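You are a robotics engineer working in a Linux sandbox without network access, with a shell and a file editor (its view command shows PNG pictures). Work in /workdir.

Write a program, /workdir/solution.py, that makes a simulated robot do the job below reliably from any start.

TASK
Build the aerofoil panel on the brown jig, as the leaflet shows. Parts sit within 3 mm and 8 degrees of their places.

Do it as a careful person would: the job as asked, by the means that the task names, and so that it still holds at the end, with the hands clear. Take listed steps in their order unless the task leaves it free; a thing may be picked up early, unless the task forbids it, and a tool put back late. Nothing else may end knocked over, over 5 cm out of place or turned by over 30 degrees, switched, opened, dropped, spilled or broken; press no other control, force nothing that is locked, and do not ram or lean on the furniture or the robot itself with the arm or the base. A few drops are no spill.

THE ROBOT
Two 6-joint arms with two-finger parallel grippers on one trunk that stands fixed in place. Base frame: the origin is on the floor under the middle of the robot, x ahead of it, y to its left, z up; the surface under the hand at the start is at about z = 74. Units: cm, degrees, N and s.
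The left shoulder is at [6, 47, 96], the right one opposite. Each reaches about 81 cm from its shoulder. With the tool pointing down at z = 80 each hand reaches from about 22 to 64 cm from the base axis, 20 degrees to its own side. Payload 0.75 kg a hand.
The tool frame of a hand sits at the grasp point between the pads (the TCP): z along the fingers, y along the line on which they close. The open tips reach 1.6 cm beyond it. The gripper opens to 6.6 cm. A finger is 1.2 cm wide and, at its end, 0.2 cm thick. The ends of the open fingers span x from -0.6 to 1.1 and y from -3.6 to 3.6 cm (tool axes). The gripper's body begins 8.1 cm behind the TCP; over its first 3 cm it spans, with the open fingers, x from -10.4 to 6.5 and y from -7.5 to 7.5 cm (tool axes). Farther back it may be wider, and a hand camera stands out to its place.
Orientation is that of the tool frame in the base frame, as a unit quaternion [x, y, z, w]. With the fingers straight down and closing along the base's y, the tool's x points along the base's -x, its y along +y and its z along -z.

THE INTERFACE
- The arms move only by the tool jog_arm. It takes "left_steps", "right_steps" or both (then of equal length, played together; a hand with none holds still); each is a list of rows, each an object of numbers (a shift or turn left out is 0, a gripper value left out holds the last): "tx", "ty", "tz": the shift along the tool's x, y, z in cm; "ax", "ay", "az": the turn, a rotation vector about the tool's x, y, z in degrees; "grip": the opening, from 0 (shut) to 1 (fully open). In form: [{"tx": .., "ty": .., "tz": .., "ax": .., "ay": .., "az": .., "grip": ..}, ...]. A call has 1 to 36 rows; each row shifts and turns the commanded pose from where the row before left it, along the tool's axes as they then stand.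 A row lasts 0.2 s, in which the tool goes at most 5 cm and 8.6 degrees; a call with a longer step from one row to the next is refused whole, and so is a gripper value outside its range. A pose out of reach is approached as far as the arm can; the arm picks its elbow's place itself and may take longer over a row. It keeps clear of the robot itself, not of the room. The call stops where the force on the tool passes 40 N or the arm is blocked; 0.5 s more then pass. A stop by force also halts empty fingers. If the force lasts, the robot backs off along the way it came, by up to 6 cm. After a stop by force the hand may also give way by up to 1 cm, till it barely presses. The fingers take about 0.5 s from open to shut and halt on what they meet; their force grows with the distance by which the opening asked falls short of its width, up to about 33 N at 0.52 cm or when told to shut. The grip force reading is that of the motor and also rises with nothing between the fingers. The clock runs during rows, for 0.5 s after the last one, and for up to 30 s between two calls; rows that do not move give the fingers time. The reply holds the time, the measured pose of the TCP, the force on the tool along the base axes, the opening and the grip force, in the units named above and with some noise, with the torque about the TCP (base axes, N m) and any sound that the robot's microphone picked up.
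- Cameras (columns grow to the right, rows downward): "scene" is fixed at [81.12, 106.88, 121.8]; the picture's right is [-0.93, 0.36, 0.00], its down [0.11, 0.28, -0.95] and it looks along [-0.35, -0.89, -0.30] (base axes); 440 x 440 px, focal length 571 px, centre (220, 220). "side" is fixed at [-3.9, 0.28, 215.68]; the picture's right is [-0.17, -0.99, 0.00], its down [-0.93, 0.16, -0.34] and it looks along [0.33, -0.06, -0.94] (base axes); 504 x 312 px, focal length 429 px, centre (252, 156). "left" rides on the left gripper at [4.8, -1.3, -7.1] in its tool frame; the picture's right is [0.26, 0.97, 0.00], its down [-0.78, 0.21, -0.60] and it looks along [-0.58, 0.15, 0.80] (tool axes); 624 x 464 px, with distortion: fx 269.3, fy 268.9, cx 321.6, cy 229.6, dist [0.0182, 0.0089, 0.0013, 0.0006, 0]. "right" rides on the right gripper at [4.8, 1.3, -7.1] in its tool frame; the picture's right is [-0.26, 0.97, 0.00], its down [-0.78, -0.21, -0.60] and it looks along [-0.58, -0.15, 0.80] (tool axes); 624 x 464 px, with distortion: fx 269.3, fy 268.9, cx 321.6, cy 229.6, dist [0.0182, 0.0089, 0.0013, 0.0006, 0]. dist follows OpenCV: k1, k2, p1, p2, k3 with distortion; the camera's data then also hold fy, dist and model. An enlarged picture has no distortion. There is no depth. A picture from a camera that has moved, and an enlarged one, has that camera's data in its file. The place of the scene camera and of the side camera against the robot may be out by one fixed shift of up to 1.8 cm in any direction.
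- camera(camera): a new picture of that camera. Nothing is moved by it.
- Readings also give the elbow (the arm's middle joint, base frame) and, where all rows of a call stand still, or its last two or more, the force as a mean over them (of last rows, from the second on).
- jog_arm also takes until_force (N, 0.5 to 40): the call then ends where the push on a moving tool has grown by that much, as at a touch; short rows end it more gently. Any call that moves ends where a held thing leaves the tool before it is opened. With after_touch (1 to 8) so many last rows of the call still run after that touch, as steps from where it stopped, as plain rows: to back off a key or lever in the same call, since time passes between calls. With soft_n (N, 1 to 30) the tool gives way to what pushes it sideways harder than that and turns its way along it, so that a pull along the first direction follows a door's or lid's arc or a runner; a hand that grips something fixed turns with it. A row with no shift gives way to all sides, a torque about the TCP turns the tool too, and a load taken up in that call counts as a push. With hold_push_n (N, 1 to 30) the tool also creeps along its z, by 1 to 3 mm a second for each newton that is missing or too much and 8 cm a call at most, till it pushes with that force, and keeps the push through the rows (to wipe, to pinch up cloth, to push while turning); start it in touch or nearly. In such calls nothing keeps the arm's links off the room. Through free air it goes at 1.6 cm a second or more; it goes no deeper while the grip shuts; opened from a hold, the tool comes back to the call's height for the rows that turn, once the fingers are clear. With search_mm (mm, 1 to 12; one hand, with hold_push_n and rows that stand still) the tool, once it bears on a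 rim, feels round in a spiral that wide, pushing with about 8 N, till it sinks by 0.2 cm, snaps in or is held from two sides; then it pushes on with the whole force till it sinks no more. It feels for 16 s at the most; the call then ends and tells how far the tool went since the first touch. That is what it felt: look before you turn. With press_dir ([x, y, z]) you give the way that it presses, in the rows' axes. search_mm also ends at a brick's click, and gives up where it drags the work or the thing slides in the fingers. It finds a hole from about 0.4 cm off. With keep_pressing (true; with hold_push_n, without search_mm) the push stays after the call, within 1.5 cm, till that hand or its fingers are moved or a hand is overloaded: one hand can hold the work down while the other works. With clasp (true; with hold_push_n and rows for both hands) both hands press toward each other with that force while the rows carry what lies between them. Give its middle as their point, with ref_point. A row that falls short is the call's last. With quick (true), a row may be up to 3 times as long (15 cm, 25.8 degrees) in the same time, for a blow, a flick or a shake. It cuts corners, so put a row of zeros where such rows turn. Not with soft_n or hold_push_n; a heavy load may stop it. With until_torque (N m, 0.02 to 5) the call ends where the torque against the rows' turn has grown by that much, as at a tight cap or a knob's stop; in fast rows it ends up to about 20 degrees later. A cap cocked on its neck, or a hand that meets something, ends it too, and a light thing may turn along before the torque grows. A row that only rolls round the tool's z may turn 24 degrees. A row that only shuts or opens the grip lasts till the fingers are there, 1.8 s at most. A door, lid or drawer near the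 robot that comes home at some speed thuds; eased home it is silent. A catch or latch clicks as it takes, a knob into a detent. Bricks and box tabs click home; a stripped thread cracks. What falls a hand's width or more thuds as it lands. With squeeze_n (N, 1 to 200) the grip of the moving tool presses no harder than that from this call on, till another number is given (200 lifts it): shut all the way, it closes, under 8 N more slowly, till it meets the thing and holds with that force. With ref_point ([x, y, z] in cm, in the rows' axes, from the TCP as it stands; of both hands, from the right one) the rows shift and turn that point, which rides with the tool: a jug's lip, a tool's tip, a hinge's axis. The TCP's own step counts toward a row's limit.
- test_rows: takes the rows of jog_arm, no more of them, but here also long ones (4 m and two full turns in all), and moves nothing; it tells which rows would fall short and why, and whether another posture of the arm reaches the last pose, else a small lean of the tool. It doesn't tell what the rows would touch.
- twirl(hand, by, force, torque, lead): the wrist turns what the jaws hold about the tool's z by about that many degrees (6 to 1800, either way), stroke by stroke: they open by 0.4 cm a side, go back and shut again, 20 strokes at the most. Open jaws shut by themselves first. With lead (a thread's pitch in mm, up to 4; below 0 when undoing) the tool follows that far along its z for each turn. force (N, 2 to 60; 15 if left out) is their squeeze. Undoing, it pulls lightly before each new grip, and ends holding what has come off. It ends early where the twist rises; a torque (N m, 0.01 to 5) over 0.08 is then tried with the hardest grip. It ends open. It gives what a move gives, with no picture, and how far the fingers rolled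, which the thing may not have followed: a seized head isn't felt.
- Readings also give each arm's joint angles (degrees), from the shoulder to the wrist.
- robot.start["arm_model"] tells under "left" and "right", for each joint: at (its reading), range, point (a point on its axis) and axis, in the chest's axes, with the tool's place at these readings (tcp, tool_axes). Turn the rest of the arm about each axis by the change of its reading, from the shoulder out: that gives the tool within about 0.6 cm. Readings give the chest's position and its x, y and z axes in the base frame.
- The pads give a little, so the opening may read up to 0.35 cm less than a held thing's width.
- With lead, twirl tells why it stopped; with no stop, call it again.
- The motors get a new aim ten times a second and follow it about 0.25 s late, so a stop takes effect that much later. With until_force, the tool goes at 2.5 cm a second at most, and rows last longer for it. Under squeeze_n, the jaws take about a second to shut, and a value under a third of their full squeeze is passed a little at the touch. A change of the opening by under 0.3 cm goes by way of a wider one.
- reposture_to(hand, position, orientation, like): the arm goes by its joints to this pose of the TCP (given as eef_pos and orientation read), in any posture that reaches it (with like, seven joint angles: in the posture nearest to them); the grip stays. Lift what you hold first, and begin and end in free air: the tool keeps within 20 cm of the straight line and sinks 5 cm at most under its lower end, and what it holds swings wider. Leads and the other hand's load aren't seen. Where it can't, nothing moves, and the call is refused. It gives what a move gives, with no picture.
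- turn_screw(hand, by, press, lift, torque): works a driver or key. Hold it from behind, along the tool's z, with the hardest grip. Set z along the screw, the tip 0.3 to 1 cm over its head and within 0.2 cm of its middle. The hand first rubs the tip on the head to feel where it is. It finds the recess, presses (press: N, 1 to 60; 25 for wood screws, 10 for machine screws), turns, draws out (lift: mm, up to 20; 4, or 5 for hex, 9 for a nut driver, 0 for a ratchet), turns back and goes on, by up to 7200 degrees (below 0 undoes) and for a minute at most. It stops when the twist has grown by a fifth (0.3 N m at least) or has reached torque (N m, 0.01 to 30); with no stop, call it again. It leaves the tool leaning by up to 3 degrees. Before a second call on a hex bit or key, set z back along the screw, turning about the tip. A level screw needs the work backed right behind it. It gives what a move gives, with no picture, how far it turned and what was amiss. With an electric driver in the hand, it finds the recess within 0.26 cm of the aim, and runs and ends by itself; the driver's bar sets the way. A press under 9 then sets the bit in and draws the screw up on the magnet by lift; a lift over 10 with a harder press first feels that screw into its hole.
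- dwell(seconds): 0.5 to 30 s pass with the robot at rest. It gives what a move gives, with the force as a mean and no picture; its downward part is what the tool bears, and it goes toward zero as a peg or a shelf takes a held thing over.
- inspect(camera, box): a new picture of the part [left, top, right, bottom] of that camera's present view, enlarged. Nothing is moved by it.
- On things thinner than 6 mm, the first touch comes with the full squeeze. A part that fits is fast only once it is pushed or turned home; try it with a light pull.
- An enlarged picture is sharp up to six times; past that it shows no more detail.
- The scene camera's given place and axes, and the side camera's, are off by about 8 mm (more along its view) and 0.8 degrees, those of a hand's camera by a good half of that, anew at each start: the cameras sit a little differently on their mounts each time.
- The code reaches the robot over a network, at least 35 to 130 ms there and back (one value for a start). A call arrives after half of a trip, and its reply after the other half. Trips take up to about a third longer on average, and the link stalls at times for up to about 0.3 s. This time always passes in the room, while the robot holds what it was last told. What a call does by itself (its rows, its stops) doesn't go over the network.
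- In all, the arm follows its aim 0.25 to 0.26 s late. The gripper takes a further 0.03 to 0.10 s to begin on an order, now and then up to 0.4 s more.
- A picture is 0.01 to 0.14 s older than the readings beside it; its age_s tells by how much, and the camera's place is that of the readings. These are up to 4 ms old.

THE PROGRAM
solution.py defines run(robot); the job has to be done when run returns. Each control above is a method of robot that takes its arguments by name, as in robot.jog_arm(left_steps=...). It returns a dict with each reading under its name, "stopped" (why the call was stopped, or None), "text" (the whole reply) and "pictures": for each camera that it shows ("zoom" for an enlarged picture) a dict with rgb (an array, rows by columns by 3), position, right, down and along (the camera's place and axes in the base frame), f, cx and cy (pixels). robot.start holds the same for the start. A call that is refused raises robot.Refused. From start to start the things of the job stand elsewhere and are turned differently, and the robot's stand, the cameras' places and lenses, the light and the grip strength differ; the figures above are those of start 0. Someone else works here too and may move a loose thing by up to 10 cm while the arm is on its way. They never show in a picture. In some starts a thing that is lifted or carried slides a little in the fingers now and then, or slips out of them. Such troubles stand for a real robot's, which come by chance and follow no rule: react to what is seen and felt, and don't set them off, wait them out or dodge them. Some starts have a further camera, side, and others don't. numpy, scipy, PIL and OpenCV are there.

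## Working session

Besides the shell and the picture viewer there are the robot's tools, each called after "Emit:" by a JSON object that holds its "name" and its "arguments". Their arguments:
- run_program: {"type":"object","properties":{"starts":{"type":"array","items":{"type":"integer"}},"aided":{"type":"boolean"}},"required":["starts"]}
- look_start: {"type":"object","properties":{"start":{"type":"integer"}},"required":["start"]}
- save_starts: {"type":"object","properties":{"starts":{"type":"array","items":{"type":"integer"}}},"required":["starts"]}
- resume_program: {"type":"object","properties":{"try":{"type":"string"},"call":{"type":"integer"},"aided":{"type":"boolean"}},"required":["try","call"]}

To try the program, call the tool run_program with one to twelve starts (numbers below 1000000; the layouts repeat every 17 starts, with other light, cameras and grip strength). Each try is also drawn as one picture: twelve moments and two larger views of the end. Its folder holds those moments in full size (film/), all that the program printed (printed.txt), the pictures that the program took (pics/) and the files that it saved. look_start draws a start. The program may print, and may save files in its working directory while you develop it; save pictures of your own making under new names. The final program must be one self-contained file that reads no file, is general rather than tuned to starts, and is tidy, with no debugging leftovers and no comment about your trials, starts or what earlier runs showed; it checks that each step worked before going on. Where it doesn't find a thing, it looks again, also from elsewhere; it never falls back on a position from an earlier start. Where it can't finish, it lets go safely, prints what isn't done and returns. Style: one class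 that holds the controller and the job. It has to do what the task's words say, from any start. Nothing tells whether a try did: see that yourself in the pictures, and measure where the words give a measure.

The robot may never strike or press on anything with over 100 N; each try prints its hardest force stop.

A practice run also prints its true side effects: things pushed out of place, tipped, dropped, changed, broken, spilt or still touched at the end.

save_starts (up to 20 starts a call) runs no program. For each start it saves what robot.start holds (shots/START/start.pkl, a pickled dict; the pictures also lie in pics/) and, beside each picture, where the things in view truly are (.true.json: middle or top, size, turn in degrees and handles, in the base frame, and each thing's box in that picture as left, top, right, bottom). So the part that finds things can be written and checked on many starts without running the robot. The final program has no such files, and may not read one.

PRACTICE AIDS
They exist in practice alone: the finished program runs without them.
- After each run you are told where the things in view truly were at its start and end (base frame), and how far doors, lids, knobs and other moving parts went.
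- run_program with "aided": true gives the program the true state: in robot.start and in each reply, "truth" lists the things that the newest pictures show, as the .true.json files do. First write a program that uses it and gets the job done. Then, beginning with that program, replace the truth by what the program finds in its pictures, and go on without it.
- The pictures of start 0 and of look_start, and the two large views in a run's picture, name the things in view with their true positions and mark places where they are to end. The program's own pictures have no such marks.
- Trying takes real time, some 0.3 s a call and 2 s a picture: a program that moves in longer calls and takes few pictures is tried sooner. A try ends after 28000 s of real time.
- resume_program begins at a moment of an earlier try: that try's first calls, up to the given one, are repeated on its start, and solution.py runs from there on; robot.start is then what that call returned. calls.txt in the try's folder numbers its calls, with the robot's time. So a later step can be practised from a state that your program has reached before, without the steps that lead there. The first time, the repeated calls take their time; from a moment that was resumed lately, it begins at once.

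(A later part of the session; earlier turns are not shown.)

```bash
cd /workdir; cat src/c_arm.py src/d_shapes.py src/d_kinds.py
```

```text
# ---------------------------------------------------------------- the arms

class Arm:
    """The geometry of one arm (waist, shoulder, elbow, forearm roll, wrist pitch, tool roll) and what is known of it."""

    USED = [0, 1, 3, 4, 5, 6]
    PLAY = np.array([0.33, 0.8, 0.35, 0.12, 0.12, 0.12])    # how far friction keeps a moving joint behind its aim

    def __init__(self, name, start):
        model = start["arm_model"][name]
        at, point, axis = (np.array(model[key])[self.USED] for key in ("at", "point", "axis"))
        self.name, self.side = name, np.sign(point[1, 1])
        self.signs = np.array([np.sign(axis[0, 2]), 1, 1] * 2)[[0, 1, 2, 3, 4, 0]]
        self.limits = np.sort(np.array(model["range"])[self.USED] * self.signs[:, None], axis=1)
        self.shoulder = point[1] + start["chest position"]
        self.upper = carry(inv(spin("z", at[0] * self.signs[0]) @ spin("y", at[1])), point[2] - point[1]) * [1, 0, 1]
        self.forearm = np.linalg.norm(point[4] - point[2])
        self.hand = np.linalg.norm(model["tcp"] - point[4])
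        self.home = shift(30, 42 * self.side, 104) @ pointing()
        self.errors = np.zeros(15)      # of the joints' zeros, the hand's seat and the shoulder's place
        self.trim = np.eye(4)           # what the last picture added to these, valid near where it was taken
        self.slack = np.zeros(6)        # where in its play each joint's aim stands
        self.sag = np.zeros(6)          # the load as last seen in free air
        self.adrift, self.parked = True, False
        self.held = self.hold = self.anchor = self.span = self.body = None
        self.misses = 0                 # how often the held part did not go in by this grasp
        self.update(start)
        self.aim = self.q.copy()
        self.mount = inv(self.forward(self.q)) @ View(start["pictures"][name]).camera

    def elbow(self, q):
        return shift(*self.shoulder) @ spin("z", q[..., 0]) @ spin("y", q[..., 1]) @ shift(*self.upper)

    def forward(self, q):
        """The tool's pose as the motors read it."""
        wrist = self.elbow(q) @ spin("y", q[..., 2]) @ shift(z=self.forearm)
        return wrist @ spin("z", q[..., 3]) @ spin("y", q[..., 4]) @ spin("z", q[..., 5]) @ shift(z=self.hand)

    def inverse(self, T):
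        """Joint angles for poses, elbow up and wrist bent down; not a number where they are out of reach."""
        x, y, z = np.moveaxis(T[..., :3, 3] - self.hand * T[..., :3, 2] - self.shoulder, -1, 0)
        upper, crank = np.linalg.norm(self.upper), np.arctan2(self.upper[0], self.upper[2])
        cosine = (x * x + y * y + z * z - upper ** 2 - self.forearm ** 2) / (2 * upper * self.forearm)
        bend = np.arccos(np.where(abs(cosine) < 1, cosine, np.nan))
        slope = np.arctan2(np.hypot(x, y), z) - np.arctan2(self.forearm * np.sin(bend), upper + self.forearm * np.cos(bend))
        q = np.degrees([np.arctan2(y, x), slope - crank, bend + crank])
        R = inv(spin("z", q[0]) @ spin("y", q[1] + q[2])) @ T
        wrist = np.degrees([np.arctan2(R[..., 1, 2], R[..., 0, 2]), np.arccos(np.clip(R[..., 2, 2], -1, 1)),
                            np.arctan2(R[..., 2, 1], -R[..., 2, 0])])
        return np.moveaxis(np.concatenate([q, wrist]), 0, -1)

    def update(self, reply):
        """Takes the readings, each of them rounded, together to find the joint angles."""
        read = {key[len(self.name) + 1:]: np.array(value) for key, value in reply.items() if key.startswith(self.name + "_")}
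        q = read["joint angles"][self.USED] * self.signs + np.r_[np.zeros((1, 6)), np.eye(6) * 0.1]
        tool = pose(read["eef_pos"], Rotation.from_quat(read["orientation"]).as_matrix())
        misses = np.c_[log6(inv(tool) @ self.forward(q)) / np.repeat([0.012, 0.04], 3),
                       (self.elbow(q)[:, :3, 3] - read["elbow"]) / 0.012, (q - q[0]) / 0.035]
        self.q = q[0] - 0.1 * np.linalg.lstsq((misses[1:] - misses[0]).T, misses[0], rcond=None)[0]
        self.width, self.force = float(read["grip_width"]), read["force"]

    def calibrated(self, q, errors):
        return pose(errors[..., 12:]) @ self.forward(q + errors[..., :6]) @ exp6(errors[..., 6:12])

    def tool(self, q=None):
        """Where the fingers truly are at these joint readings."""
        return self.trim @ self.calibrated(self.q if q is None else q, self.errors)

    def joints(self, tool):
        """The joint readings at which the fingers truly are at this pose."""
        return self.inverse(pose(-self.errors[12:]) @ inv(self.trim) @ tool @ inv(exp6(self.errors[6:12]))) - self.errors[:6]

    def room(self, q):
        """By how many degrees a posture stays inside the joints' ranges, short of a straight elbow or wrist."""
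        low, high = self.limits[:, 0].copy(), self.limits[:, 1].copy()
        low[2:5], high[3] = (28, -115, 10), 115
        return np.nan_to_num(np.minimum(q - low, high - q).min(-1), nan=-99.0)

    def droop(self, q):
        """How far the aim has to stand off each joint for it to bear the arm's weight."""
        heights = (self.forward(q + np.r_[np.zeros((1, 6)), np.eye(6)]) @ shift(z=-10))[:, 2, 3]
        return (heights[1:] - heights[0]) * [0, 1.38, 0.93, 5.7, 4, 0]

    def load(self):
        """How far the aim stands off each joint beyond what weight and friction account for."""
        return self.aim - self.slack - self.droop(self.q) - self.q

    def strain(self):
        """How far beyond the hand its aim lies because it bears on something."""
        return self.forward(self.q + self.load() - self.sag)[:3, 3] - self.forward(self.q)[:3, 3]

    def grips(self, width):
        return max(width - 0.55, 0.4 * width) < self.width < width + 0.4

    def spine(self, q):
        """Points along the forearm (eight) and on to the hand's body."""
        elbow, tool = self.elbow(q)[..., :3, 3], self.forward(q)
        wrist, body = (tool[..., :3, 3] - back * tool[..., :3, 2] for back in (self.hand, 10))
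        return np.moveaxis(np.concatenate([np.linspace(elbow, wrist, 8), np.linspace(wrist, body, 4)[1:]]), 0, -2)


def elbow_room(one, q_one, other, q_other):
    """The room between the forearm of either arm and the other arm."""
    distances = np.linalg.norm(one.spine(q_one)[..., None, :] - other.spine(q_other)[..., None, :, :], axis=-1)
    distances[..., 8:, 8:] = np.inf
    return distances.min((-1, -2)) - 11


# ---------------------------------------------------------------- the things (x along the chord, y along the span)

TABLE = 74.0
BOARD = 1.85                                  # the jig's thickness; its origin is the middle of its top
STATIONS = np.array([-16.2, -11.5, -6.9, -2.3, 2.3, 6.9, 11.5, 16.2])
TABS = (-5.4, 5.2)


def fingers(width):
    """The ends of the two fingers in the tool's frame; the picture shows only their outline."""
    shape = Shape()
    for s in (-1, 1):
        shape.loft(rectangle((-0.26, 0.74), (s * width / 2, s * (width / 2 + 0.18)), 1.62),
                   rectangle((-1.73, 1.58), (s * (width / 2 + 0.41), s * (width / 2 + 1.97)), -2.5), rims=(True, False))
    shape.sharp[:] = False
    return shape


def finger_screens(width):
    shape = Shape()
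    for s in (-1, 1):
        shape.loft(rectangle((-0.3, 0.8), (s * (width / 2 - 0.02), s * (width / 2 + 0.24)), 1.68),
                   rectangle((-3.7, 2.8), (s * (width / 2 + 0.83), s * (width / 2 + 3.9)), -7.0), solid=False)
        shape.box((-1, 3.05), (s * (width / 2 + 0.88), s * (width / 2 + 2.5)), (-7, -5.1), solid=False)
    return shape.triangles


def opened(width, by=1.4):
    return np.round(np.minimum(width + by, 6.6), 1)


@lru_cache(None)
def gripper(width):
    """The hand as solids. All but the ends of the fingers are grown by the room that they need."""
    shape = Shape()
    shape.triangles = finger_screens(width)
    for s in (-1, 1):
        rings = [rectangle(x, (s * (width / 2 + inner), s * (width / 2 + outer)), z) for z, x, inner, outer in
                 ((1.62, (-0.26, 0.74), 0, 0.18), (-2.5, (-1.8, 1.65), 0.3, 2.0), (-8, (-4.0, 3.2), 0.3, 4.0))]
        shape.add_solid(rings[0] + rings[1]).add_solid(rings[1] + rings[2])
    for x, y, z in ((span(0, 3.1), span(0, 8.3), (-11.6, -7.0)), ((2.5, 7.2), span(0, 3.0), (-11, -5.8)),
                    ((-11.6, -3), span(0, 3.2), (-15.4, -8.9)), (span(0, 3.9), span(0, 3.9), (-25, -11))):
        shape.add_solid(rectangle(x, y, z[0]) + rectangle(x, y, z[1]))
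    return shape


def jig():
    shape = Shape().box(span(0, 9.47), span(0, 18.96), (-BOARD, 0), True, caps=(False, False))
    for y in STATIONS:
        half = 0.34 if abs(y) > 16 else 0.24
        for x in TABS:
            shape.loft(rectangle(span(x, 0.75), span(y, half), -0.19), rectangle(span(x, 0.84), span(y, half + 0.09), 0),
                       caps=(False, False), rims=("foot", True), hollow=True, seams=False)
    shape.prism([(-8.5, 0), (-7.53, 0), (-8.11, 0.38), (-8.58, 0.38)], span(0, 16.5))
    for x in (-2.2, 1.8):
        shape.box(span(x, 0.15), span(0, 1.2), (0, 0.46), True)
    for end in (-1, 1):
        for s in (-1, 1):
            shape.loft(rectangle((-3.28 + s * 0.425, -3.28 + s), (end * 16.68, end * 18.3), 0),
                       rectangle((-3.28 + s * 0.6, -3.28 + s), (end * 16.68, end * 18.3), 0.71), rims=("foot", True))
        shape.loft(rectangle(span(-3.28, 0.44), (end * 17.65, end * 18.4), 0),
                   rectangle(span(-3.28, 0.44), (end * 17.8, end * 18.4), 0.71), rims=("foot", True))
    return shape


NOSE = [(-3.87, 2.59), (-4.77, 2.55), (-5.9, 2.37), (-6.87, 2.08), (-7.49, 1.83), (-8.07, 1.4), (-8.27, 0.93), (-8.07, 0.52),
        (-7.49, 0.16), (-6.75, 0)]


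def rib(half, holes):
    def tab(x):
        return [(x - 0.71, 0), (x - 0.71, -0.95), (x - 0.56, -1.1), (x + 0.56, -1.1), (x + 0.71, -0.95), (x + 0.71, 0)]

    profile = (NOSE + tab(TABS[0]) + [(-3.87, 0), (-3.72, 0.15), (-3.72, 0.8), (-2.86, 0.8), (-2.86, 0.15), (-2.71, 0)] + tab(TABS[1])
               + [(8.73, 0), (8.73, 0.28), (6.2, 1.02), (3.51, 1.7), (3.36, 1.56), (3.36, 0.98), (2.5, 0.98), (2.5, 1.8), (2.35, 1.96),
                  (0.7, 2.24), (-1.0, 2.46), (-2.71, 2.58), (-2.86, 2.43), (-2.86, 1.8), (-3.72, 1.8), (-3.72, 2.44)])
    shape = Shape().prism(profile, span(0, half), solid=False)
    for ring in ([p for p in profile if p[1] >= 0], tab(TABS[0]), tab(TABS[1])):
        shape.add_solid([(x, y, z) for x, z in ring for y in span(0, half)])
    ring = circle(0, 0, 1, 14)
    for x, z, radius, length in holes:
        shape.prism(ring * radius + [x, z] + np.sign(ring[:, :1]) * [length, 0], span(0, half), caps=(False, False), hollow=True, seams=False)
    return shape


def nose_block():
    """Its origin lies 6 cm before the jig's."""
    profile = [(2.08, 0), (2.23, 0.15), (2.23, 2.59)] + [(x + 6, z) for x, z in NOSE[1:]]
    return Shape().prism([(x, max(z, 0.12)) for x, z in profile], span(0, 2.05)).add_solid(rectangle((-0.8, 2.1), span(0, 1.9), 0) + [(0, 0, 1)])


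def pitot():
    shape = nose_block().loft(rectangle((-0.46, 1.25), span(0, 0.29), 2.3), rectangle((-0.46, 1.25), span(0, 0.29), 4.58), rims=(False, True))
    ring = circle(0, 4.3, 0.15, 12)
    return shape.loft([(-3.45, *p) for p in ring], [(-0.46, *p) for p in ring], rims=(False, False))


def tray():
    def ring(x, y, z):
        return rectangle(span(0, x), span(0, y), z)

    bare = dict(caps=(False, False), solid=False)
    shape = Shape().add_solid(ring(1.69, 2.04, 1.55) + ring(1.69, 2.04, 0.25) + ring(1.55, 1.9, 0))
    shape.loft(ring(1.69, 2.04, 0.25), ring(1.69, 2.04, 1.55), **bare)
    shape.loft(ring(1.55, 1.9, 0), ring(1.69, 2.04, 0.25), rims=(True, False), **bare)
    shape.loft(ring(0.63, 1.19, 0), ring(0.63, 1.19, 1.39), rims=(True, False), hollow=True, **bare)
    shape.loft(ring(0.63, 1.19, 1.39), ring(0.77, 1.33, 1.55), hollow=True, **bare)
    for inner, outer in ((ring(0.77, 1.33, 1.549), ring(1.69, 2.04, 1.55)), (ring(0.63, 1.19, 0), ring(1.55, 1.9, 0.001))):
        shape.loft(inner, outer, rims=(False, False), seams=False, **bare)
    return shape


def servo():
    shape = Shape().box(span(0, 0.595), span(0, 1.15), (0, 2.28)).box(span(0, 0.595), span(0, 1.59), (1.58, 1.79))
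    ring = circle(0, 0.56, 0.575)
    return shape.loft(level(ring, 2.28), level(ring, 2.66), rims=("foot", True)).loft(level(ring, 2.86), level(ring, 3.03))


def spar():
    return Shape().box(span(0, 0.4), span(0, 17.6), span(0, 0.4))


def tube():
    return Shape().prism(circle(0, 0, 0.4, 24), span(0, 17.6))


def rack():
    """Its origin is the middle of its top."""
    return Shape().box(span(0, 7.0), span(0, 10.4), (-1.6, 0), True)


def stand():
    """The two bars that the spars lie on, with their pegs. Its origin is the middle between their tops."""
    shape = Shape()
    for y in (-11, 11):
        shape.box(span(0, 4.4), span(y, 0.8), (-1.2, 0), True)
        for x in (-3.65, -2.35, -0.65, 0.65, 2.35, 3.65):
            shape.box(span(x, 0.14), span(y, 0.8), (0, 0.6), True)
    return shape


def leaflet():
    """Its origin is the middle of its front foot; only its front shows edges."""
    front = np.array([(0, -21, 0.45), (0, 21, 0.45), (14.7, 21, 26.1), (14.7, -21, 26.1)])
    shape = Shape().loft(front, front + [0.15, 0, -0.1], solid=False)
    return shape.add_solid([(x, y, z) for x, z in ((-0.1, 0), (-0.1, 0.5), (14.7, 26.3), (30, 0)) for y in (-21, 21)])


def trunk():
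    """The slab that the arms stand on, in the base frame."""
    return Shape().add_solid([(x, y, z) for x in (-20, 17.5) for y in (-70, 70) for z in (60, 84)])


def room():
    """The table, the other work on its left half and the wall at its right end, in the jig's frame."""
    shape = Shape().add_solid([(x, y, z) for x in (-26, 44) for y in (-56, 130) for z in (-9, -BOARD)])
    shape.add_solid([(x, y, z) for x in (-26, 44) for y in (47.5, 130) for z in (-9, 0.8)])
    return shape.add_solid([(x, y, z) for x in (-90, 44) for y in (-70, -55.3) for z in (-9, 70)])


def jaws(width, floor, frames=np.eye(4), xs=(0,), leans=(0,), cost=0.0):
    """Grasps that close along a frame's y and reach down to its z = floor: the tool's pose, the width and a cost."""
    x, lean, flip = grid(xs, leans, (0, 180))
    tools = shift(x, 0, floor + 0.5 * abs(np.sin(np.radians(lean)))) @ pointing(0, lean) @ spin("z", flip) @ shift(-0.24, 0, -1.62)
    return [(frame @ tool, width, cost + abs(slant) / 45) for frame in frames.reshape(-1, 4, 4) for tool, slant in zip(tools, lean)]


def all_round(axis, width, middle, depth=0.3):
    """Grasps from every side that close along an axis of a part."""
    frame = {"x": spin("z", 90), "y": np.eye(4), "z": spin("x", 90)}[axis]
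    return jaws(width, -depth, pose(middle) @ frame @ spin("y", np.arange(0, 360, 30)), cost=3)


class Kind:
    """A kind of part: its form, its colour by warmth (red over blue), redness (over green) and brightness, and its grasps."""

    def __init__(self, name, shape, colour, grasps, spots, turns=(), twins=(), squeeze=200, drops=(0,), white=None,
                 shoves=(), play=(0.3, 0.3, 0.6, 3, 6, 2), clarity=0.1):
        self.name, self.shape, self.colour, self.squeeze = name, shape, colour, squeeze
        self.turns = np.array([np.eye(4), *turns])       # those that leave it looking the same
        self.twins = np.reshape(twins, (-1, 4, 4))       # those that could be mistaken for it
        self.drops = np.array(drops)                     # the heights from which it slides home by itself
        self.spots = np.array(spots)                     # where it may be pressed on
        self.shoves = shoves                             # where, and which way, it may be pushed from the side
        self.white = white                               # points on a white piece of it
        self.play = play                                 # how far it may lie off its seat
        self.clarity = clarity                           # how well it has to show there
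        self.long = bool(np.ptp(shape.cloud[:, 1]) > 30)
        self.rests = shape.rests()
        self.grasps = [grasp for grasp in grasps if shape.clearance(gripper(round(grasp[1] + 0.2, 1)), grasp[0][None], 0.1)[0] > 0]


def kinds():
    ends, across, leans = (np.eye(4), spin("z", 180)), spin("z", 90), np.arange(-45, 46, 15)
    bar_spots, rib_spots = [(0, y, 0.4) for y in (-13.8, 0, 13.8)], [(-4.6, 0, 2.55), (0, 0, 2.33), (4.2, 0, 1.52)]

    def upset(axis, height):
        return shift(z=height) @ spin(axis, 180)

    def bar_grasps(floor):
        return [grasp for y in np.arange(-3, 4) * 4.6 for grasp in jaws(0.8, floor, across, [y], leans, abs(y) / 3)]

    def rib_grasps(width):
        upright = [grasp for x, floor, cost in ((-6.8, 0.8, 5), (-4.5, 1.1, 3), (-2.1, 1.1, 1), (-0.1, 1.1, 0), (1.9, 0.7, 1), (4.6, 0.3, 3),
                                                (6.6, 0.15, 5)) for grasp in jaws(width, floor, xs=[x], leans=leans, cost=cost)]
        return (upright + jaws(width, -1.2, spin("y", 180), (-1.9, 2.1), (-45, 0, 45), 3)
                + jaws(2.5, 0.03 - width / 2, shift(-1, 0, 1.25) @ spin("x", np.array([90, -90])), leans=(-20, 0, 20), cost=3))

    def nose_grasps():
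        return all_round("y", 4.1, (0.4, 0, 1.3)) + all_round("x", 4.5, (0, 0, 1.0), 0.4) + all_round("z", 2.55, (1.2, 0, 1.28))

    return {kind.name: kind for kind in (
        Kind("spruce spar", spar(), lambda warm, red, bright: (warm > 0.32) & (red < 0.4), bar_grasps(-0.28), bar_spots,
             [end @ spin("y", roll) for end in ends for roll in (0, 90, 180, 270)][1:]),
        Kind("carbon tube", tube(), lambda warm, red, bright: (bright < -0.55) & (abs(warm) < 0.25), bar_grasps(-0.35), bar_spots,
             [end @ spin("y", roll) for end in ends for roll in (0, -30, -15, 15, 30)][1:]),
        Kind("plywood rib", rib(0.2, [(-5.89, 1.16, 0.58, 0), (-0.23, 1.13, 0.51, 1.22)]),
             lambda warm, red, bright: (warm > 0.15) & (warm < 0.46), rib_grasps(0.4), rib_spots),
        Kind("end rib", rib(0.3, [(-0.3, 1.55, 0.25, 0)]),
             lambda warm, red, bright: (warm < -0.15) & (bright < -0.6), rib_grasps(0.6), rib_spots),
        Kind("foam block", nose_block(), lambda warm, red, bright: (warm < -0.12) & (warm > -0.45) & (red < 0.48 * warm),
             jaws(4.1, 1.65, xs=[1.1], leans=leans) + nose_grasps(), [(0.8, 0, 2.48)],
             twins=[ends[1], upset("x", 2.6), upset("y", 2.6)], squeeze=8, drops=(1.05,), play=(0.8, 0.1, 0.5, 1, 9, 1), clarity=1.55,
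             shoves=[((-2.27, 0, 0.87), (1, 0, 0)), ((2.23, 0, 0.5), (-1, 0, 0))]),
        Kind("tray", tray(), lambda warm, red, bright: (bright > 0.11) & (abs(warm - 0.05) < 0.14),
             jaws(3.38, 0.72, across, (-0.8, 0, 0.8), np.arange(-30, 31, 10)) + jaws(4.08, 0.8, leans=leans, cost=1)
             + all_round("x", 3.38, (0, 0, 0.8)) + all_round("y", 4.08, (0, 0, 0.8))
             + all_round("z", 1.55, (1.15, 0, 0.78)) + all_round("z", 1.55, (-1.15, 0, 0.78)),
             [(-1.23, 0, 1.55), (1.23, 0, 1.55)], ends[1:], [upset("x", 1.55)], drops=(0, 1.75)),
        Kind("servo", servo(), lambda warm, red, bright: (warm < -0.42) & (bright > -1.05),
             jaws(1.19, 1.65, across, leans=leans) + jaws(2.3, 1.85, leans=leans, cost=1.5)
             + all_round("x", 1.19, (0, 0, 1.1), 0.2) + all_round("y", 2.3, (0, 0, 0.8), 0.2), [(0, 0.4, 3.03)],
             twins=ends[1:], drops=(0, 0.4), white=level(circle(0, 0.56, 0.35, 8), 2.95)),
        Kind("pitot block", pitot(), lambda warm, red, bright: (warm > 0.8) & (red > 0.42),
             jaws(0.58, 3.0, xs=[0.4], leans=leans) + all_round("y", 0.58, (0.4, 0, 3.7), 0.2) + nose_grasps(), [(0.4, 0, 4.58)],
             twins=ends[1:]))}


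class Thing:
    """Something in the room. A part has a kind, and a seat once it lies where it belongs."""

    def __init__(self, shape, place=None, kind=None):
        self.shape, self.place, self.kind = shape, place, kind
        self.seat, self.merit = None, 0.0
        self.stuck = False      # it lies near its seat and pressing did not bring it home


class Seat:
    """Where a part belongs on the jig, and how deep it goes in between its neighbours."""

    def __init__(self, name, place, depth):
        self.name, self.place, self.depth = name, place, depth


def leaflet_steps():
    bays = (STATIONS[1:] + STATIONS[:-1]) / 2 + [0.05, 0, 0, 0, 0, 0, -0.05]
    return ([Seat("spruce spar", shift(-3.28, 0, 0.4), 0.7)]
            + [Seat("end rib" if abs(y) > 16 else "plywood rib", shift(y=y), 1.1) for y in STATIONS]
            + [Seat("foam block", shift(-6, y), 2.6) for y in np.delete(bays, 3)]
            + [Seat("tray", shift(-0.2), 2.5), Seat("servo", shift(-0.2), 1.55), Seat("spruce spar", shift(-3.29, 0, 2.2), 0.8),
               Seat("carbon tube", shift(2.93, 0, 1.38), 1.0), Seat("pitot block", shift(-6), 2.6)])
```

```bash
cd /workdir; cat src/e_core.py src/g_plan.py
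```

```text
class Failed(Exception):
    """A step did not work."""


TROUBLE = Failed, ArithmeticError, IndexError, ValueError, cv2.error      # the others come of pictures that make no sense


class PanelBuilder:
    RELAY = 12      # what a change of hands costs in a plan

    def __init__(self, robot):
        self.robot = robot
        self.right, self.left = self.arms = Arm("right", robot.start), Arm("left", robot.start)
        self.jig, self.board, self.fittings = Thing(jig()), Shape(), Shape()
        self.board.add_solid(self.jig.shape.solids[0][0])
        self.fittings.solids = self.jig.shape.solids[1:]
        self.room, self.trunk, self.leaflet = Thing(room()), Thing(trunk(), np.eye(4)), Thing(leaflet())
        self.rack, self.stand = Thing(rack()), Thing(stand())
        for arm in self.arms:
            arm.body = Thing(gripper(6.6), arm.tool())
        self.things = [self.jig, self.room, self.trunk, self.leaflet, self.rack, self.stand, self.right.body, self.left.body]
        self.kinds, self.steps, self.known_pairs = kinds(), leaflet_steps(), {}
        self.hints = []         # kinds of parts, each with a spot that is worth a closer look
        self.failures = 0       # in the present step
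        self.reference = self.jig.shape
        self.random = np.random.default_rng(0)
        per_arm = [2.0] * 6 + [0.12] * 3 + [0.4] * 3 + [0.1] * 3
        self.covariance = np.diag(np.array(per_arm * 2 + [5.0, 5.0, 5.0]) ** 2)

    # ------------------------------------------------------------ calls

    def call(self, name, **arguments):
        try:
            reply = getattr(self.robot, name)(**arguments)
        except self.robot.Refused as refusal:
            raise Failed(f"a call was refused: {refusal}")
        for arm in self.arms:
            arm.update(reply)
        self.move_hands()
        return reply

    def move_hands(self):
        """Brings the places of the hands, and of what they hold, up to date."""
        for arm in self.arms:
            arm.body.shape, arm.body.place = gripper(opened(arm.width, 0)), arm.tool()
            if arm.held:
                arm.held.place = arm.tool() @ arm.hold

    def holder(self, thing):
        return next((arm for arm in self.arms if arm.held is thing), None)

    def other(self, arm):
        return self.arms[1 - self.arms.index(arm)]

    def drive(self, arm, aims, rest=0, width=None, **options):
        """Leads an arm's aim through joint postures, a row for each, and rests for some rows."""
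        tools = arm.forward(np.r_[[arm.aim], np.reshape(aims, (-1, 6)), np.zeros((0, 6))])
        steps = np.r_[log6(inv(tools[:-1]) @ tools[1:]) if len(aims) else np.zeros((0, 6)), np.zeros((rest, 6))]
        rows = [dict(zip(("tx", "ty", "tz", "ax", "ay", "az"), map(float, step))) for step in steps]
        if width is not None:
            rows[0]["grip"] = float(np.clip(width / 6.6, 0, 1))
        for first in range(0, len(rows), 36):
            reply = self.call("jog_arm", **{arm.name + "_steps": rows[first:first + 36]}, **options)
            if reply["stopped"] or "out of reach" in reply["text"]:
                arm.aim, arm.slack, arm.adrift, arm.parked = arm.q + arm.droop(arm.q), np.zeros(6), True, False
                raise Failed(f"the {arm.name} arm did not finish a move: {reply['stopped'] or 'out of reach'}")
        for aim in aims:
            arm.aim, arm.slack, arm.parked = aim, np.clip(arm.slack + aim - arm.aim, -Arm.PLAY, Arm.PLAY), False

    def pin(self, arm):
        """Rows only shift the aim; where it is in doubt, this sets it outright, a little above the hand."""
        arm.aim, arm.slack = arm.q + arm.droop(arm.q) - [0, 1.5, 0, 0, 0, 0], -Arm.PLAY * [0, 1, 0, 0, 0, 0]
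        tool = arm.forward(arm.aim)
        self.call("reposture_to", hand=arm.name, position=tool[:3, 3].tolist(), like=np.insert(arm.aim * arm.signs, 2, 0).tolist(),
                  orientation=Rotation.from_matrix(tool[:3, :3]).as_quat().tolist())
        arm.adrift = False

    @staticmethod
    def spaced(arm, corners, step=3.0, turn=6.0):
        """Postures along straight lines in the joints, close enough together to be rows."""
        path = []
        for a, b in zip(corners[:-1], corners[1:]):
            tools = arm.forward(np.linspace(a, b, 11))
            distance, angle = apart(tools[:-1], tools[1:])
            count = int(np.ceil(max(10 * distance.max() / step, 10 * angle.max() / turn, abs(b - a).max() / 8, 1e-3)))
            path.extend(np.linspace(a, b, count + 1)[1:])

    def follow(self, arm, postures, load, **options):
        """Takes the joints through postures, each aimed ahead by what its weight, a load and its friction swallow."""
        slack, last, aims = arm.slack, arm.q, []
        for q in postures:
            slack = np.where(abs(q - last) > 0.04, Arm.PLAY * np.sign(q - last), slack)
            aims.append(q + arm.droop(q) + load + slack)
            last = np.where(abs(q - last) > 0.04, q, last)
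        self.drive(arm, self.spaced(arm, [arm.aim] + aims, 4.5, 8), **options)

    def clearance(self, shape, places, skip=(), far=1.5):
        """How near a shape comes to the things at each of its places, up to far."""
        return np.min([np.full(len(places), far)] + [thing.shape.clearance(shape, inv(thing.place) @ places, far)
                                                     for thing in self.things if thing not in skip and thing.place is not None], 0)

    def free_room(self, arm, tools, width=None):
        """The clearance of a hand and of what it holds."""
        skip = (arm.held, arm.body)
        room = self.clearance(gripper(opened(arm.width if width is None else width, 0)), tools, skip)
        other = self.other(arm)
        room = np.fmin(room, elbow_room(arm, arm.joints(tools), other, other.q))
        return room if arm.held is None else np.minimum(room, self.clearance(arm.held.shape, tools @ arm.hold, skip))

    def route(self, arm, goal, width):
        """Postures that lead a hand to a goal through free air: straight if it can be, else over a net of others."""
        nodes = np.array([arm.q, goal])
        ends = arm.tool(nodes)
        rooms = self.free_room(arm, ends, width)

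        def free(postures):
            tools = arm.tool(postures)
            distance, angle = apart(ends[:, None], tools)
            return self.free_room(arm, tools, width) >= np.minimum((rooms[:, None] - 0.15 + 0.08 * distance + 0.008 * angle).min(0), 1.2)

        if rooms[1] < 0:
            raise Failed(f"there is no room for the {arm.name} hand at a pose")
        if free(self.spaced(arm, nodes, 1.5, 4)).all():
            return nodes
        back = np.array([3, 7, 12])
        drawn_back = arm.joints(np.r_[backed(ends[:, None], back), ends[:, None] @ shift(z=-back), shift(z=back) @ ends[:, None]])
        others = np.r_[drawn_back.reshape(-1, 6), [(q[0], -5, 100, 0, 80, q[5]) for q in nodes],
                       np.repeat(nodes, 15, 0) + self.random.normal(0, [5, 4, 7, 8, 8, 12], (30, 6)),
                       np.linspace(*nodes, 60) + self.random.normal([0, -8, 0, 0, 0, 0], [14, 8, 10, 10, 12, 25], (60, 6))]
        others = others[arm.room(others) > 0]
        nodes = np.r_[nodes, others[free(others)]]
        lengths, checked = np.linalg.norm((nodes[:, None] - nodes) * [1, 1, 0.8, 0.4, 0.5, 0.3], axis=2) + 4, set()
        for _ in range(250):
            path = shortest_path(lengths, 0, 1)[1]
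            if not path:
                break
            leg = next((leg for leg in zip(path[:-1], path[1:]) if leg not in checked), None)
            if leg is None:
                return nodes[path]
            checked.add(leg)
            if not free(self.spaced(arm, nodes[list(leg)], 1.5, 4)).all():
                lengths[leg] = lengths[leg[::-1]] = np.inf
        raise Failed(f"the {arm.name} arm has no free way")

    def travel(self, arm, goal, rest=2, width=None):
        if arm.adrift:
            self.pin(arm)
        arm.trim = np.eye(4)
        posture = arm.joints(goal)
        if arm.room(posture) < -2:
            raise Failed(f"a pose is out of the {arm.name} arm's reach")
        self.follow(arm, self.spaced(arm, self.route(arm, posture, max(arm.width, width or 0))), 0, rest=rest, width=width)
        arm.sag = arm.load()

    def grip(self, arm, width):
        self.drive(arm, [], 1, width)

    # ------------------------------------------------------------ looking

    def look(self, arm):
        view = View(self.robot.camera(camera=arm.name)["pictures"][arm.name])
        view.arm, view.q, view.camera = arm, arm.q.copy(), arm.tool() @ arm.mount
        view.fingers, view.free = carry(inv(arm.mount), arm.body.shape.triangles), view.valid.copy()
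        for triangle in view.pixel(view.fingers):
            cv2.fillConvexPoly(view.free, np.clip(triangle, -3000, 3000).astype(np.int32), 0)
        return view

    def screens(self, view, but=None):
        """The triangles of all things but one, in a camera's frame."""
        return np.concatenate([view.fingers] + [carry(inv(view.camera) @ thing.place, thing.shape.triangles) for thing in self.things
                                                if thing not in (but, view.arm.body) and thing.place is not None])

    def seat_camera(self, arm, view):
        """Finds the camera's true place on the hand from the outline of the open fingers."""
        shape, expected, nothing = fingers(arm.width), inv(arm.mount), np.zeros((0, 3, 3))
        across = np.arange(-1.4, 1.41, 0.07)
        places = expected @ shift(*grid(across, across, np.arange(-1.6, 1.61, 0.2)))
        start = places[view.scores(view.edges(shape, expected, nothing, 6), places, 2).argmax()]
        fit = view.fit(shape, expected, doubt(0.5, 0.3), nothing, (5, 3, 2), start)
        if fit.share > 0.6:
            arm.mount = inv(fit.place)
        return fit.share > 0.6

    def calibrate(self, view, start=None):
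        """Finds the jig in a picture and learns from it how the arm differs from its readings."""
        arm, first = view.arm, 15 * self.arms.index(view.arm)
        nudges = np.r_[np.zeros((1, 18)), np.eye(18) * 0.01]
        cameras = arm.calibrated(view.q, arm.errors + nudges[:, :15]) @ arm.mount
        places = inv(cameras) @ self.jig.place @ shift(nudges[:, 15], nudges[:, 16]) @ spin("z", nudges[:, 17])
        expected, J = places[0], np.zeros((6, 33))
        J[:, np.r_[first:first + 15, 30:33]] = log6(inv(expected) @ places[1:]).T / 0.01
        A = adjoint(inv(expected))
        spread = J @ self.covariance @ J.T + A @ doubt(0.04, 0.08) @ A.T
        place, left_over, share, _, count = view.fit(self.reference, expected, spread, self.screens(view, self.jig), (5, 3, 2), start)
        view.share = share, count, log6(inv(place @ inv(expected)))
        if share < 0.45 or count < 40:
            return False
        gain = self.covariance @ J.T @ np.linalg.inv(spread)
        change = gain @ log6(inv(expected) @ place)
        self.covariance = self.covariance - gain @ (spread - left_over) @ gain.T
        for k, each in enumerate(self.arms):
            each.errors = each.errors + change[15 * k:15 * k + 15]
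        self.jig.place = self.jig.place @ shift(*change[30:32]) @ spin("z", change[32])
        view.camera = self.jig.place @ inv(place)
        arm.trim = view.camera @ inv(arm.calibrated(view.q, arm.errors) @ arm.mount)
        self.move_hands()
        return True

    def from_above(self, view, z, x=(20, 85), y=(-70, 50), step=0.1):
        """The picture laid out on a level plane: colours, which cells the camera sees, and their places."""
        cells = np.stack(np.meshgrid(np.arange(*x, step), np.arange(*y, step), [z], indexing="ij"), -1)[:, :, 0]
        seen = carry(inv(view.camera), cells)
        pixels = view.pixel(seen)
        return np.log(view.sample(view.tone, pixels)), (view.sample(view.free, pixels) > 0) & view.inside(pixels) & (seen[..., 2] > 2), cells

    def find_jig(self, view):
        """The brown board's rough place in the room, and the jig's place in the camera's frame if its slots show."""
        colour, seen, cells = self.from_above(view, TABLE + BOARD)
        red, green, blue = np.moveaxis(colour - colour.mean(2, keepdims=True), 2, 0)
        brown = (seen & (red - blue > 0.35) & (red - green < 0.5) & (red - green > 0.05)).astype(np.uint8)
        brown = cv2.morphologyEx(brown, cv2.MORPH_CLOSE, np.ones((9, 9), np.uint8))
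        brown = cv2.morphologyEx(brown, cv2.MORPH_OPEN, np.ones((35, 35), np.uint8))
        outlines = cv2.findContours(brown, cv2.RETR_EXTERNAL, cv2.CHAIN_APPROX_SIMPLE)[0]
        if not outlines:
            return None, None
        outline = max(outlines, key=cv2.contourArea)
        corners = cells[0, 0, :2] + 0.1 * cv2.boxPoints(cv2.minAreaRect(outline))[:, ::-1]
        short = min(corners[1] - corners[0], corners[2] - corners[1], key=np.linalg.norm)
        rough = shift(*corners.mean(0), TABLE + BOARD) @ spin("z", wrap(2 * np.degrees(np.arctan2(short[1], short[0]))) / 2)
        board = cv2.erode(cv2.fillConvexPoly(0 * brown, cv2.convexHull(outline), 1), np.ones((15, 15), np.uint8))
        dark = cv2.morphologyEx(colour[..., 0], cv2.MORPH_BLACKHAT, np.ones((15, 15), np.uint8)) > 0.35
        _, _, stats, middles = cv2.connectedComponentsWithStats((dark & seen).astype(np.uint8) & board)
        spots = np.array([(*(cells[0, 0, :2] + 0.1 * middle[::-1]), TABLE + BOARD)
                          for middle, stat in zip(middles[1:], stats[1:]) if 25 < stat[4] < 200]).reshape(-1, 3)
        slots = np.array([(x, y, 0) for x in TABS for y in STATIONS])
        if len(spots) < 10 or cv2.contourArea(outline) < 55000:
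            return rough, None
        nearest = np.linalg.norm(carry(rough, slots)[:, None] - spots, axis=2).argmin(1)
        flat = (view.project(spots[nearest]) - view.centre) / view.f
        agree = cv2.findHomography(slots[:, :2], flat, cv2.RANSAC, 2.5 / view.f)[1].ravel() > 0
        if agree.sum() < 10:
            return rough, None
        guess = inv(view.camera) @ rough
        _, turn, move = cv2.solvePnP(slots[agree], flat[agree], np.eye(3), None, cv2.Rodrigues(guess[:3, :3])[0],
                                     guess[:3, 3:].copy(), True)
        return rough, pose(move.ravel(), cv2.Rodrigues(turn)[0])

    def viewpoint(self, arm, target, distance, yaw=0, lean=0, toward=None):
        """A free pose, as near to the wanted one as can be, from which the camera sees a point past the fingers."""
        outward = np.degrees(np.arctan2(*(target - arm.shoulder)[1::-1]))
        toward = outward if toward is None else toward
        turns, leans, towards = grid(np.arange(-180, 180, 20), np.arange(0, 56, 5), [toward, outward])
        costs = abs(turns) / 4 + abs(leans - lean) + 15 * (towards != toward)
        ahead = arm.mount[:3, 3] * [1, 0, 1] + distance * unit([-0.2, 0, 1])
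        poses = pose(target) @ leaning(yaw + turns, leans, towards) @ pose(-ahead)
        good = np.nonzero(arm.room(arm.joints(poses)) > 4)[0]
        for some in np.array_split(good[np.argsort(costs[good])], 12):
            free = some[self.free_room(arm, poses[some], 6.6) > 1.4] if len(some) else some
            if len(free):
                return poses[free[0]]
        raise Failed(f"the {arm.name} arm has no view of a place")

    def park(self, arm):
        """Takes a hand out of the way; if the other hand bars it, that one goes first."""
        if not arm.parked:
            try:
                self.travel(arm, arm.home, 0)
            except Failed:
                self.travel(self.other(arm), self.other(arm).home, 0)
                self.travel(arm, arm.home, 0)
            arm.parked = True

    def get_bearings(self):
        """Finds the jig and calibrates both arms on it."""
        for arm in self.arms:
            self.seat_camera(arm, View(self.robot.start["pictures"][arm.name]))
        self.park(self.left)
        for arm in self.arms:
            spots = [np.array([x, y, TABLE]) for y in (-5, -25, 15) for x in (52, 40, 64)]
            middle = None if self.jig.place is None else self.jig.place[:3, 3]
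            for _ in range(12):
                self.travel(arm, self.viewpoint(arm, spots.pop(0) if middle is None else middle, 38))
                view = self.look(arm)
                rough, start = self.find_jig(view)
                if start is not None:
                    self.jig.place = rough if self.jig.place is None else self.jig.place
                    if self.calibrate(view, start):
                        break
                middle = None if rough is None else rough[:3, 3] + self.random.normal(size=3) * [2, 2, 0]
            else:
                raise Failed("the jig was not found")
            self.furnish()
            for y, distance, yaw, lean, toward in ((6, 26, 0, 0, 0), (12, 19, 0, 0, 0), (8, 20, 0, 25, 0), (8, 20, 40, 0, 40),
                                                   (4, 20, 80, 25, 90), (4, 20, 130, 20, 40), (8, 19, 180, 35, 0)):
                target = carry(self.jig.place, (0, y * arm.side, 0))
                self.travel(arm, self.viewpoint(arm, target, distance, -arm.side * yaw, lean, -arm.side * toward))
                self.calibrate(self.look(arm))
            self.park(arm)
        along = self.covariance[:, 30:]
        self.covariance = self.covariance - along @ np.linalg.solve(along[30:], along.T)
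        self.furnish()

    def furnish(self):
        """Sets the room, the stand and, till it has been looked at, the leaflet by the jig."""
        self.stand.place = self.jig.place @ shift(-17.1, 0, 1.2 - BOARD)
        self.room.place, self.leaflet.place = self.jig.place, self.jig.place @ shift(12, 0, -BOARD)

    # ------------------------------------------------------------ planning

    def reach_costs(self, poses):
        """For rows of a hand's poses, what it costs the arms to get there: the right arm's columns, then the left's."""
        room = np.concatenate([arm.room(arm.joints(poses)) for arm in self.arms], 1)
        return np.where(room > 3, np.maximum(14 - room, 0) / 5, np.inf)

    def access_costs(self, thing, places, tools, openings, lift):
        """The same for each place of a part among other things and each grasp, where the open hand has to come and go from above."""
        poses = places[:, None] @ tools
        costs = np.max([self.reach_costs(way) for way in (poses, shift(z=4) @ poses, backed(poses, 3.5))], 0)
        poses = np.tile(poses, (1, 2, 1, 1))
        costs[poses[..., 2, 2] > -0.5] = np.inf
        costs += np.maximum((poses @ self.right.mount)[..., 2, 2] + 0.75, 0) * 5
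        skip = [thing] + [arm.body for arm in self.arms]
        for opening in np.unique(openings):
            chosen = np.isfinite(costs) & (np.r_[openings, openings] == opening)
            if chosen.any():
                room = np.minimum(*(self.clearance(gripper(opening), way, skip, 0.7)
                                    for way in (shift(z=lift) @ poses[chosen], backed(poses[chosen], 2.5))))
                costs[chosen] += np.where(room > 0.03, 5 * np.maximum(0.7 - room, 0), np.inf)
        return costs

    def table_places(self, thing):
        """Places on free parts of the table where a part may be put down."""
        x, y = grid(np.arange(-20, 21, 3), np.arange(-48, 30, 3))
        spots = self.jig.place @ shift(x, y, 1 - BOARD)
        ball = Shape().box(span(0, 1), span(0, 1), (0, 1))
        need = np.ptp(thing.shape.cloud, axis=0).max() / 2 + 2.5
        spots = spots[self.clearance(ball, spots, [thing, self.room] + [arm.body for arm in self.arms], need) >= need]
        distances = np.array([abs(np.linalg.norm(spots[:, :2, 3] - arm.shoulder[:2], axis=1) - 38) for arm in self.arms])
        best = sorted({each.argmin() for each in (*distances, distances.max(0))}) if len(spots) and not thing.kind.long else []
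        return (spots[best, None, None] @ shift(z=-1) @ spin("z", np.arange(0, 360, 20))[:, None] @ thing.kind.rests[:1]).reshape(-1, 4, 4)

    def meeting_places(self):
        """Places in the air, between the arms, where a part may change hands."""
        x, y, z = self.random.uniform((32, -12, TABLE + 16), (46, 6, TABLE + 30), (700, 3)).T
        return shift(x, y, z) @ pose(R=Rotation.random(len(x), random_state=self.random).as_matrix())

    def covered(self, thing):
        """Whether a seated part keeps this one from being lifted."""
        return self.clearance(thing.shape, shift(z=1.1) @ thing.place[None], [other for other in self.things if not other.seat])[0] < -0.2

    def plan(self, thing, seat):
        """The cheapest way to bring a part to its seat, over changes of hands and of grasp.

        Gives the cost and the first move: a method and its arguments."""
        kind, holder = thing.kind, self.holder(thing)
        if not holder and self.covered(thing):
            return np.inf, None, None
        grasps = kind.grasps + ([(inv(holder.hold), holder.span, 0.0)] if holder else [])
        tools, widths, own = (np.array(column) for column in zip(*grasps))
        n, own = len(grasps), np.r_[own, own]
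        own = own + np.random.default_rng(self.failures).random(2 * n) * min(2.5 * self.failures, 12)     # try other ways after a failure
        sources = thing.place @ kind.turns
        goals = (shift(z=kind.drops)[:, None] @ self.jig.place @ seat.place @ kind.turns).reshape(-1, 4, 4)
        seating = self.access_costs(thing, goals, tools, opened(widths, 0.5), 0) + 6 * np.repeat(kind.drops - kind.drops[0], len(kind.turns))[:, None]
        graph = np.full((2 * n + 2, 2 * n + 2), np.inf)
        if holder:
            now = self.arms.index(holder) * n + n - 1
            distance, angle = apart(tools[-1], tools)
            alike = now - n + 1 + np.nonzero((distance < 0.5) & (angle < 8))[0]
            seating[:, now] = seating[:, alike].min(1) + 8 * holder.misses
            graph[-2, now] = 1
        else:
            taking = np.maximum(*(self.access_costs(thing, sources, tools, opened(widths, by), 0.3) for by in (1.4, 0.1)))
            graph[-2, :-2] = taking.min(0) + own / 2 + 1
        graph[:-2, -1] = seating.min(0) + own + 1
        relays, moves = None, {}
        if (graph[-2] + graph[:, -1]).min() > self.RELAY + 6:
            relays = [(places, self.reach_costs(places[:, None] @ tools)) for places in (self.meeting_places(), self.table_places(thing))]
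            relays[1][1][np.tile((relays[1][0][:, None] @ tools)[..., 2, 2] > -0.5, 2)] = np.inf
            air, table = (np.isfinite(costs).T.astype(np.float32) @ np.isfinite(costs) > 0 for _, costs in relays)
            air &= np.arange(2 * n)[:, None] // n != np.arange(2 * n) // n
            if holder:
                air[:, [n - 1, 2 * n - 1]] = table[:, [n - 1, 2 * n - 1]] = False
        for _ in range(1500):
            if relays:
                graph[:-2, :-2] = np.where(air, self.RELAY, np.where(table, 1.3 * self.RELAY, np.inf)) + own / 2
            total, route = shortest_path(graph, 2 * n, 2 * n + 1)
            route = route[1:-1]
            if not route:
                break
            untried = [pair for pair in zip(route[:-1], route[1:]) if pair not in moves]
            if not untried:
                arm, grasp = self.arms[route[0] // n], grasps[route[0] % n]
                if not holder:
                    return total, self.pick, (arm, thing, sources[taking[:, route[0]].argmin()], grasp)
                if len(route) == 1:
                    return total, self.insert, (arm, seat, goals[seating[:, route[0]].argmin()])
                return total, *moves[route[0], route[1]]
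            a, b = untried[0]
            giver, taker = self.arms[a // n], self.arms[b // n]
            if air[a, b]:
                air[a] &= np.tile(self.side_by_side(kind, grasps[a % n]) + [False] * bool(holder), 2)
                place = self.meeting(thing, *relays[0], (a, b), (grasps[a % n], grasps[b % n])) if air[a, b] else None
                air[a, b] = place is not None
                if air[a, b]:
                    moves[a, b] = self.hand_over, (giver, taker, place, grasps[b % n])
            else:
                places, costs = relays[1]
                for node in (a, b):
                    if node not in moves:
                        moves[node] = costs[:, node] = self.access_costs(
                            thing, places, tools[[node % n]], opened(widths[[node % n]]), 0.3)[:, node // n]
                        table[node] = table[:, node] = table[node] & np.isfinite(costs + costs[:, [node]]).any(0)
                if table[a, b]:
                    moves[a, b] = self.put_down, (giver, places[(costs[:, a] + costs[:, b]).argmin()])
        return np.inf, None, None

    def side_by_side(self, kind, grasp):
        """Which of a kind's grasps leave room for this one at the same time, also as the hands come and go."""
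        key = kind.name, grasp[0].tobytes()
        if key not in self.known_pairs:
            tools, widths, _ = (np.array(column) for column in zip(*kind.grasps))
            room = np.zeros(len(tools))
            for width in np.unique(widths):
                others = inv(grasp[0]) @ tools[widths == width]
                room[widths == width] = np.min([gripper(opened(grasp[1], 0.8)).clearance(
                    gripper(opened(width)), shift(z=leaving) @ others @ shift(z=-coming), 0.4) for coming, leaving in ((0, 0), (6, 0), (0, 6))], 0)
            self.known_pairs[key] = list(room > 0.3)
        return self.known_pairs[key]

    def meeting(self, thing, places, costs, nodes, grasps):
        """The best of some places for two hands to hold a part at once, if any will do."""
        arms = [self.arms[2 * node // costs.shape[1]] for node in nodes]
        total = costs[:, nodes].sum(1)
        places, total = places[np.isfinite(total)], total[np.isfinite(total)]
        postures = [[arm.joints(places @ grasp[0] @ shift(z=-back)) for back in (0, 6)] for arm, grasp in zip(arms, grasps)]
        total = total + sum(abs(q[0] - arm.q).max(1) / 150 + np.where(arm.room(q[1]) > 3, 0, np.inf) for arm, q in zip(arms, postures))
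        total[~(elbow_room(arms[0], postures[0][0], arms[1], postures[1][0]) > 2)] = np.inf
        skip = [thing] + [arm.body for arm in arms]
        for k in np.argsort(total)[:min(6, np.isfinite(total).sum())]:
            shapes = [(thing.shape, places[[k]])] + [(gripper(3.0), places[[k]] @ grasp[0] @ shift(z=np.array([0, -6]))) for grasp in grasps]
            if all(self.clearance(shape, at, skip, 3).min() >= 3 for shape, at in shapes):
                return places[k]
        return None
```

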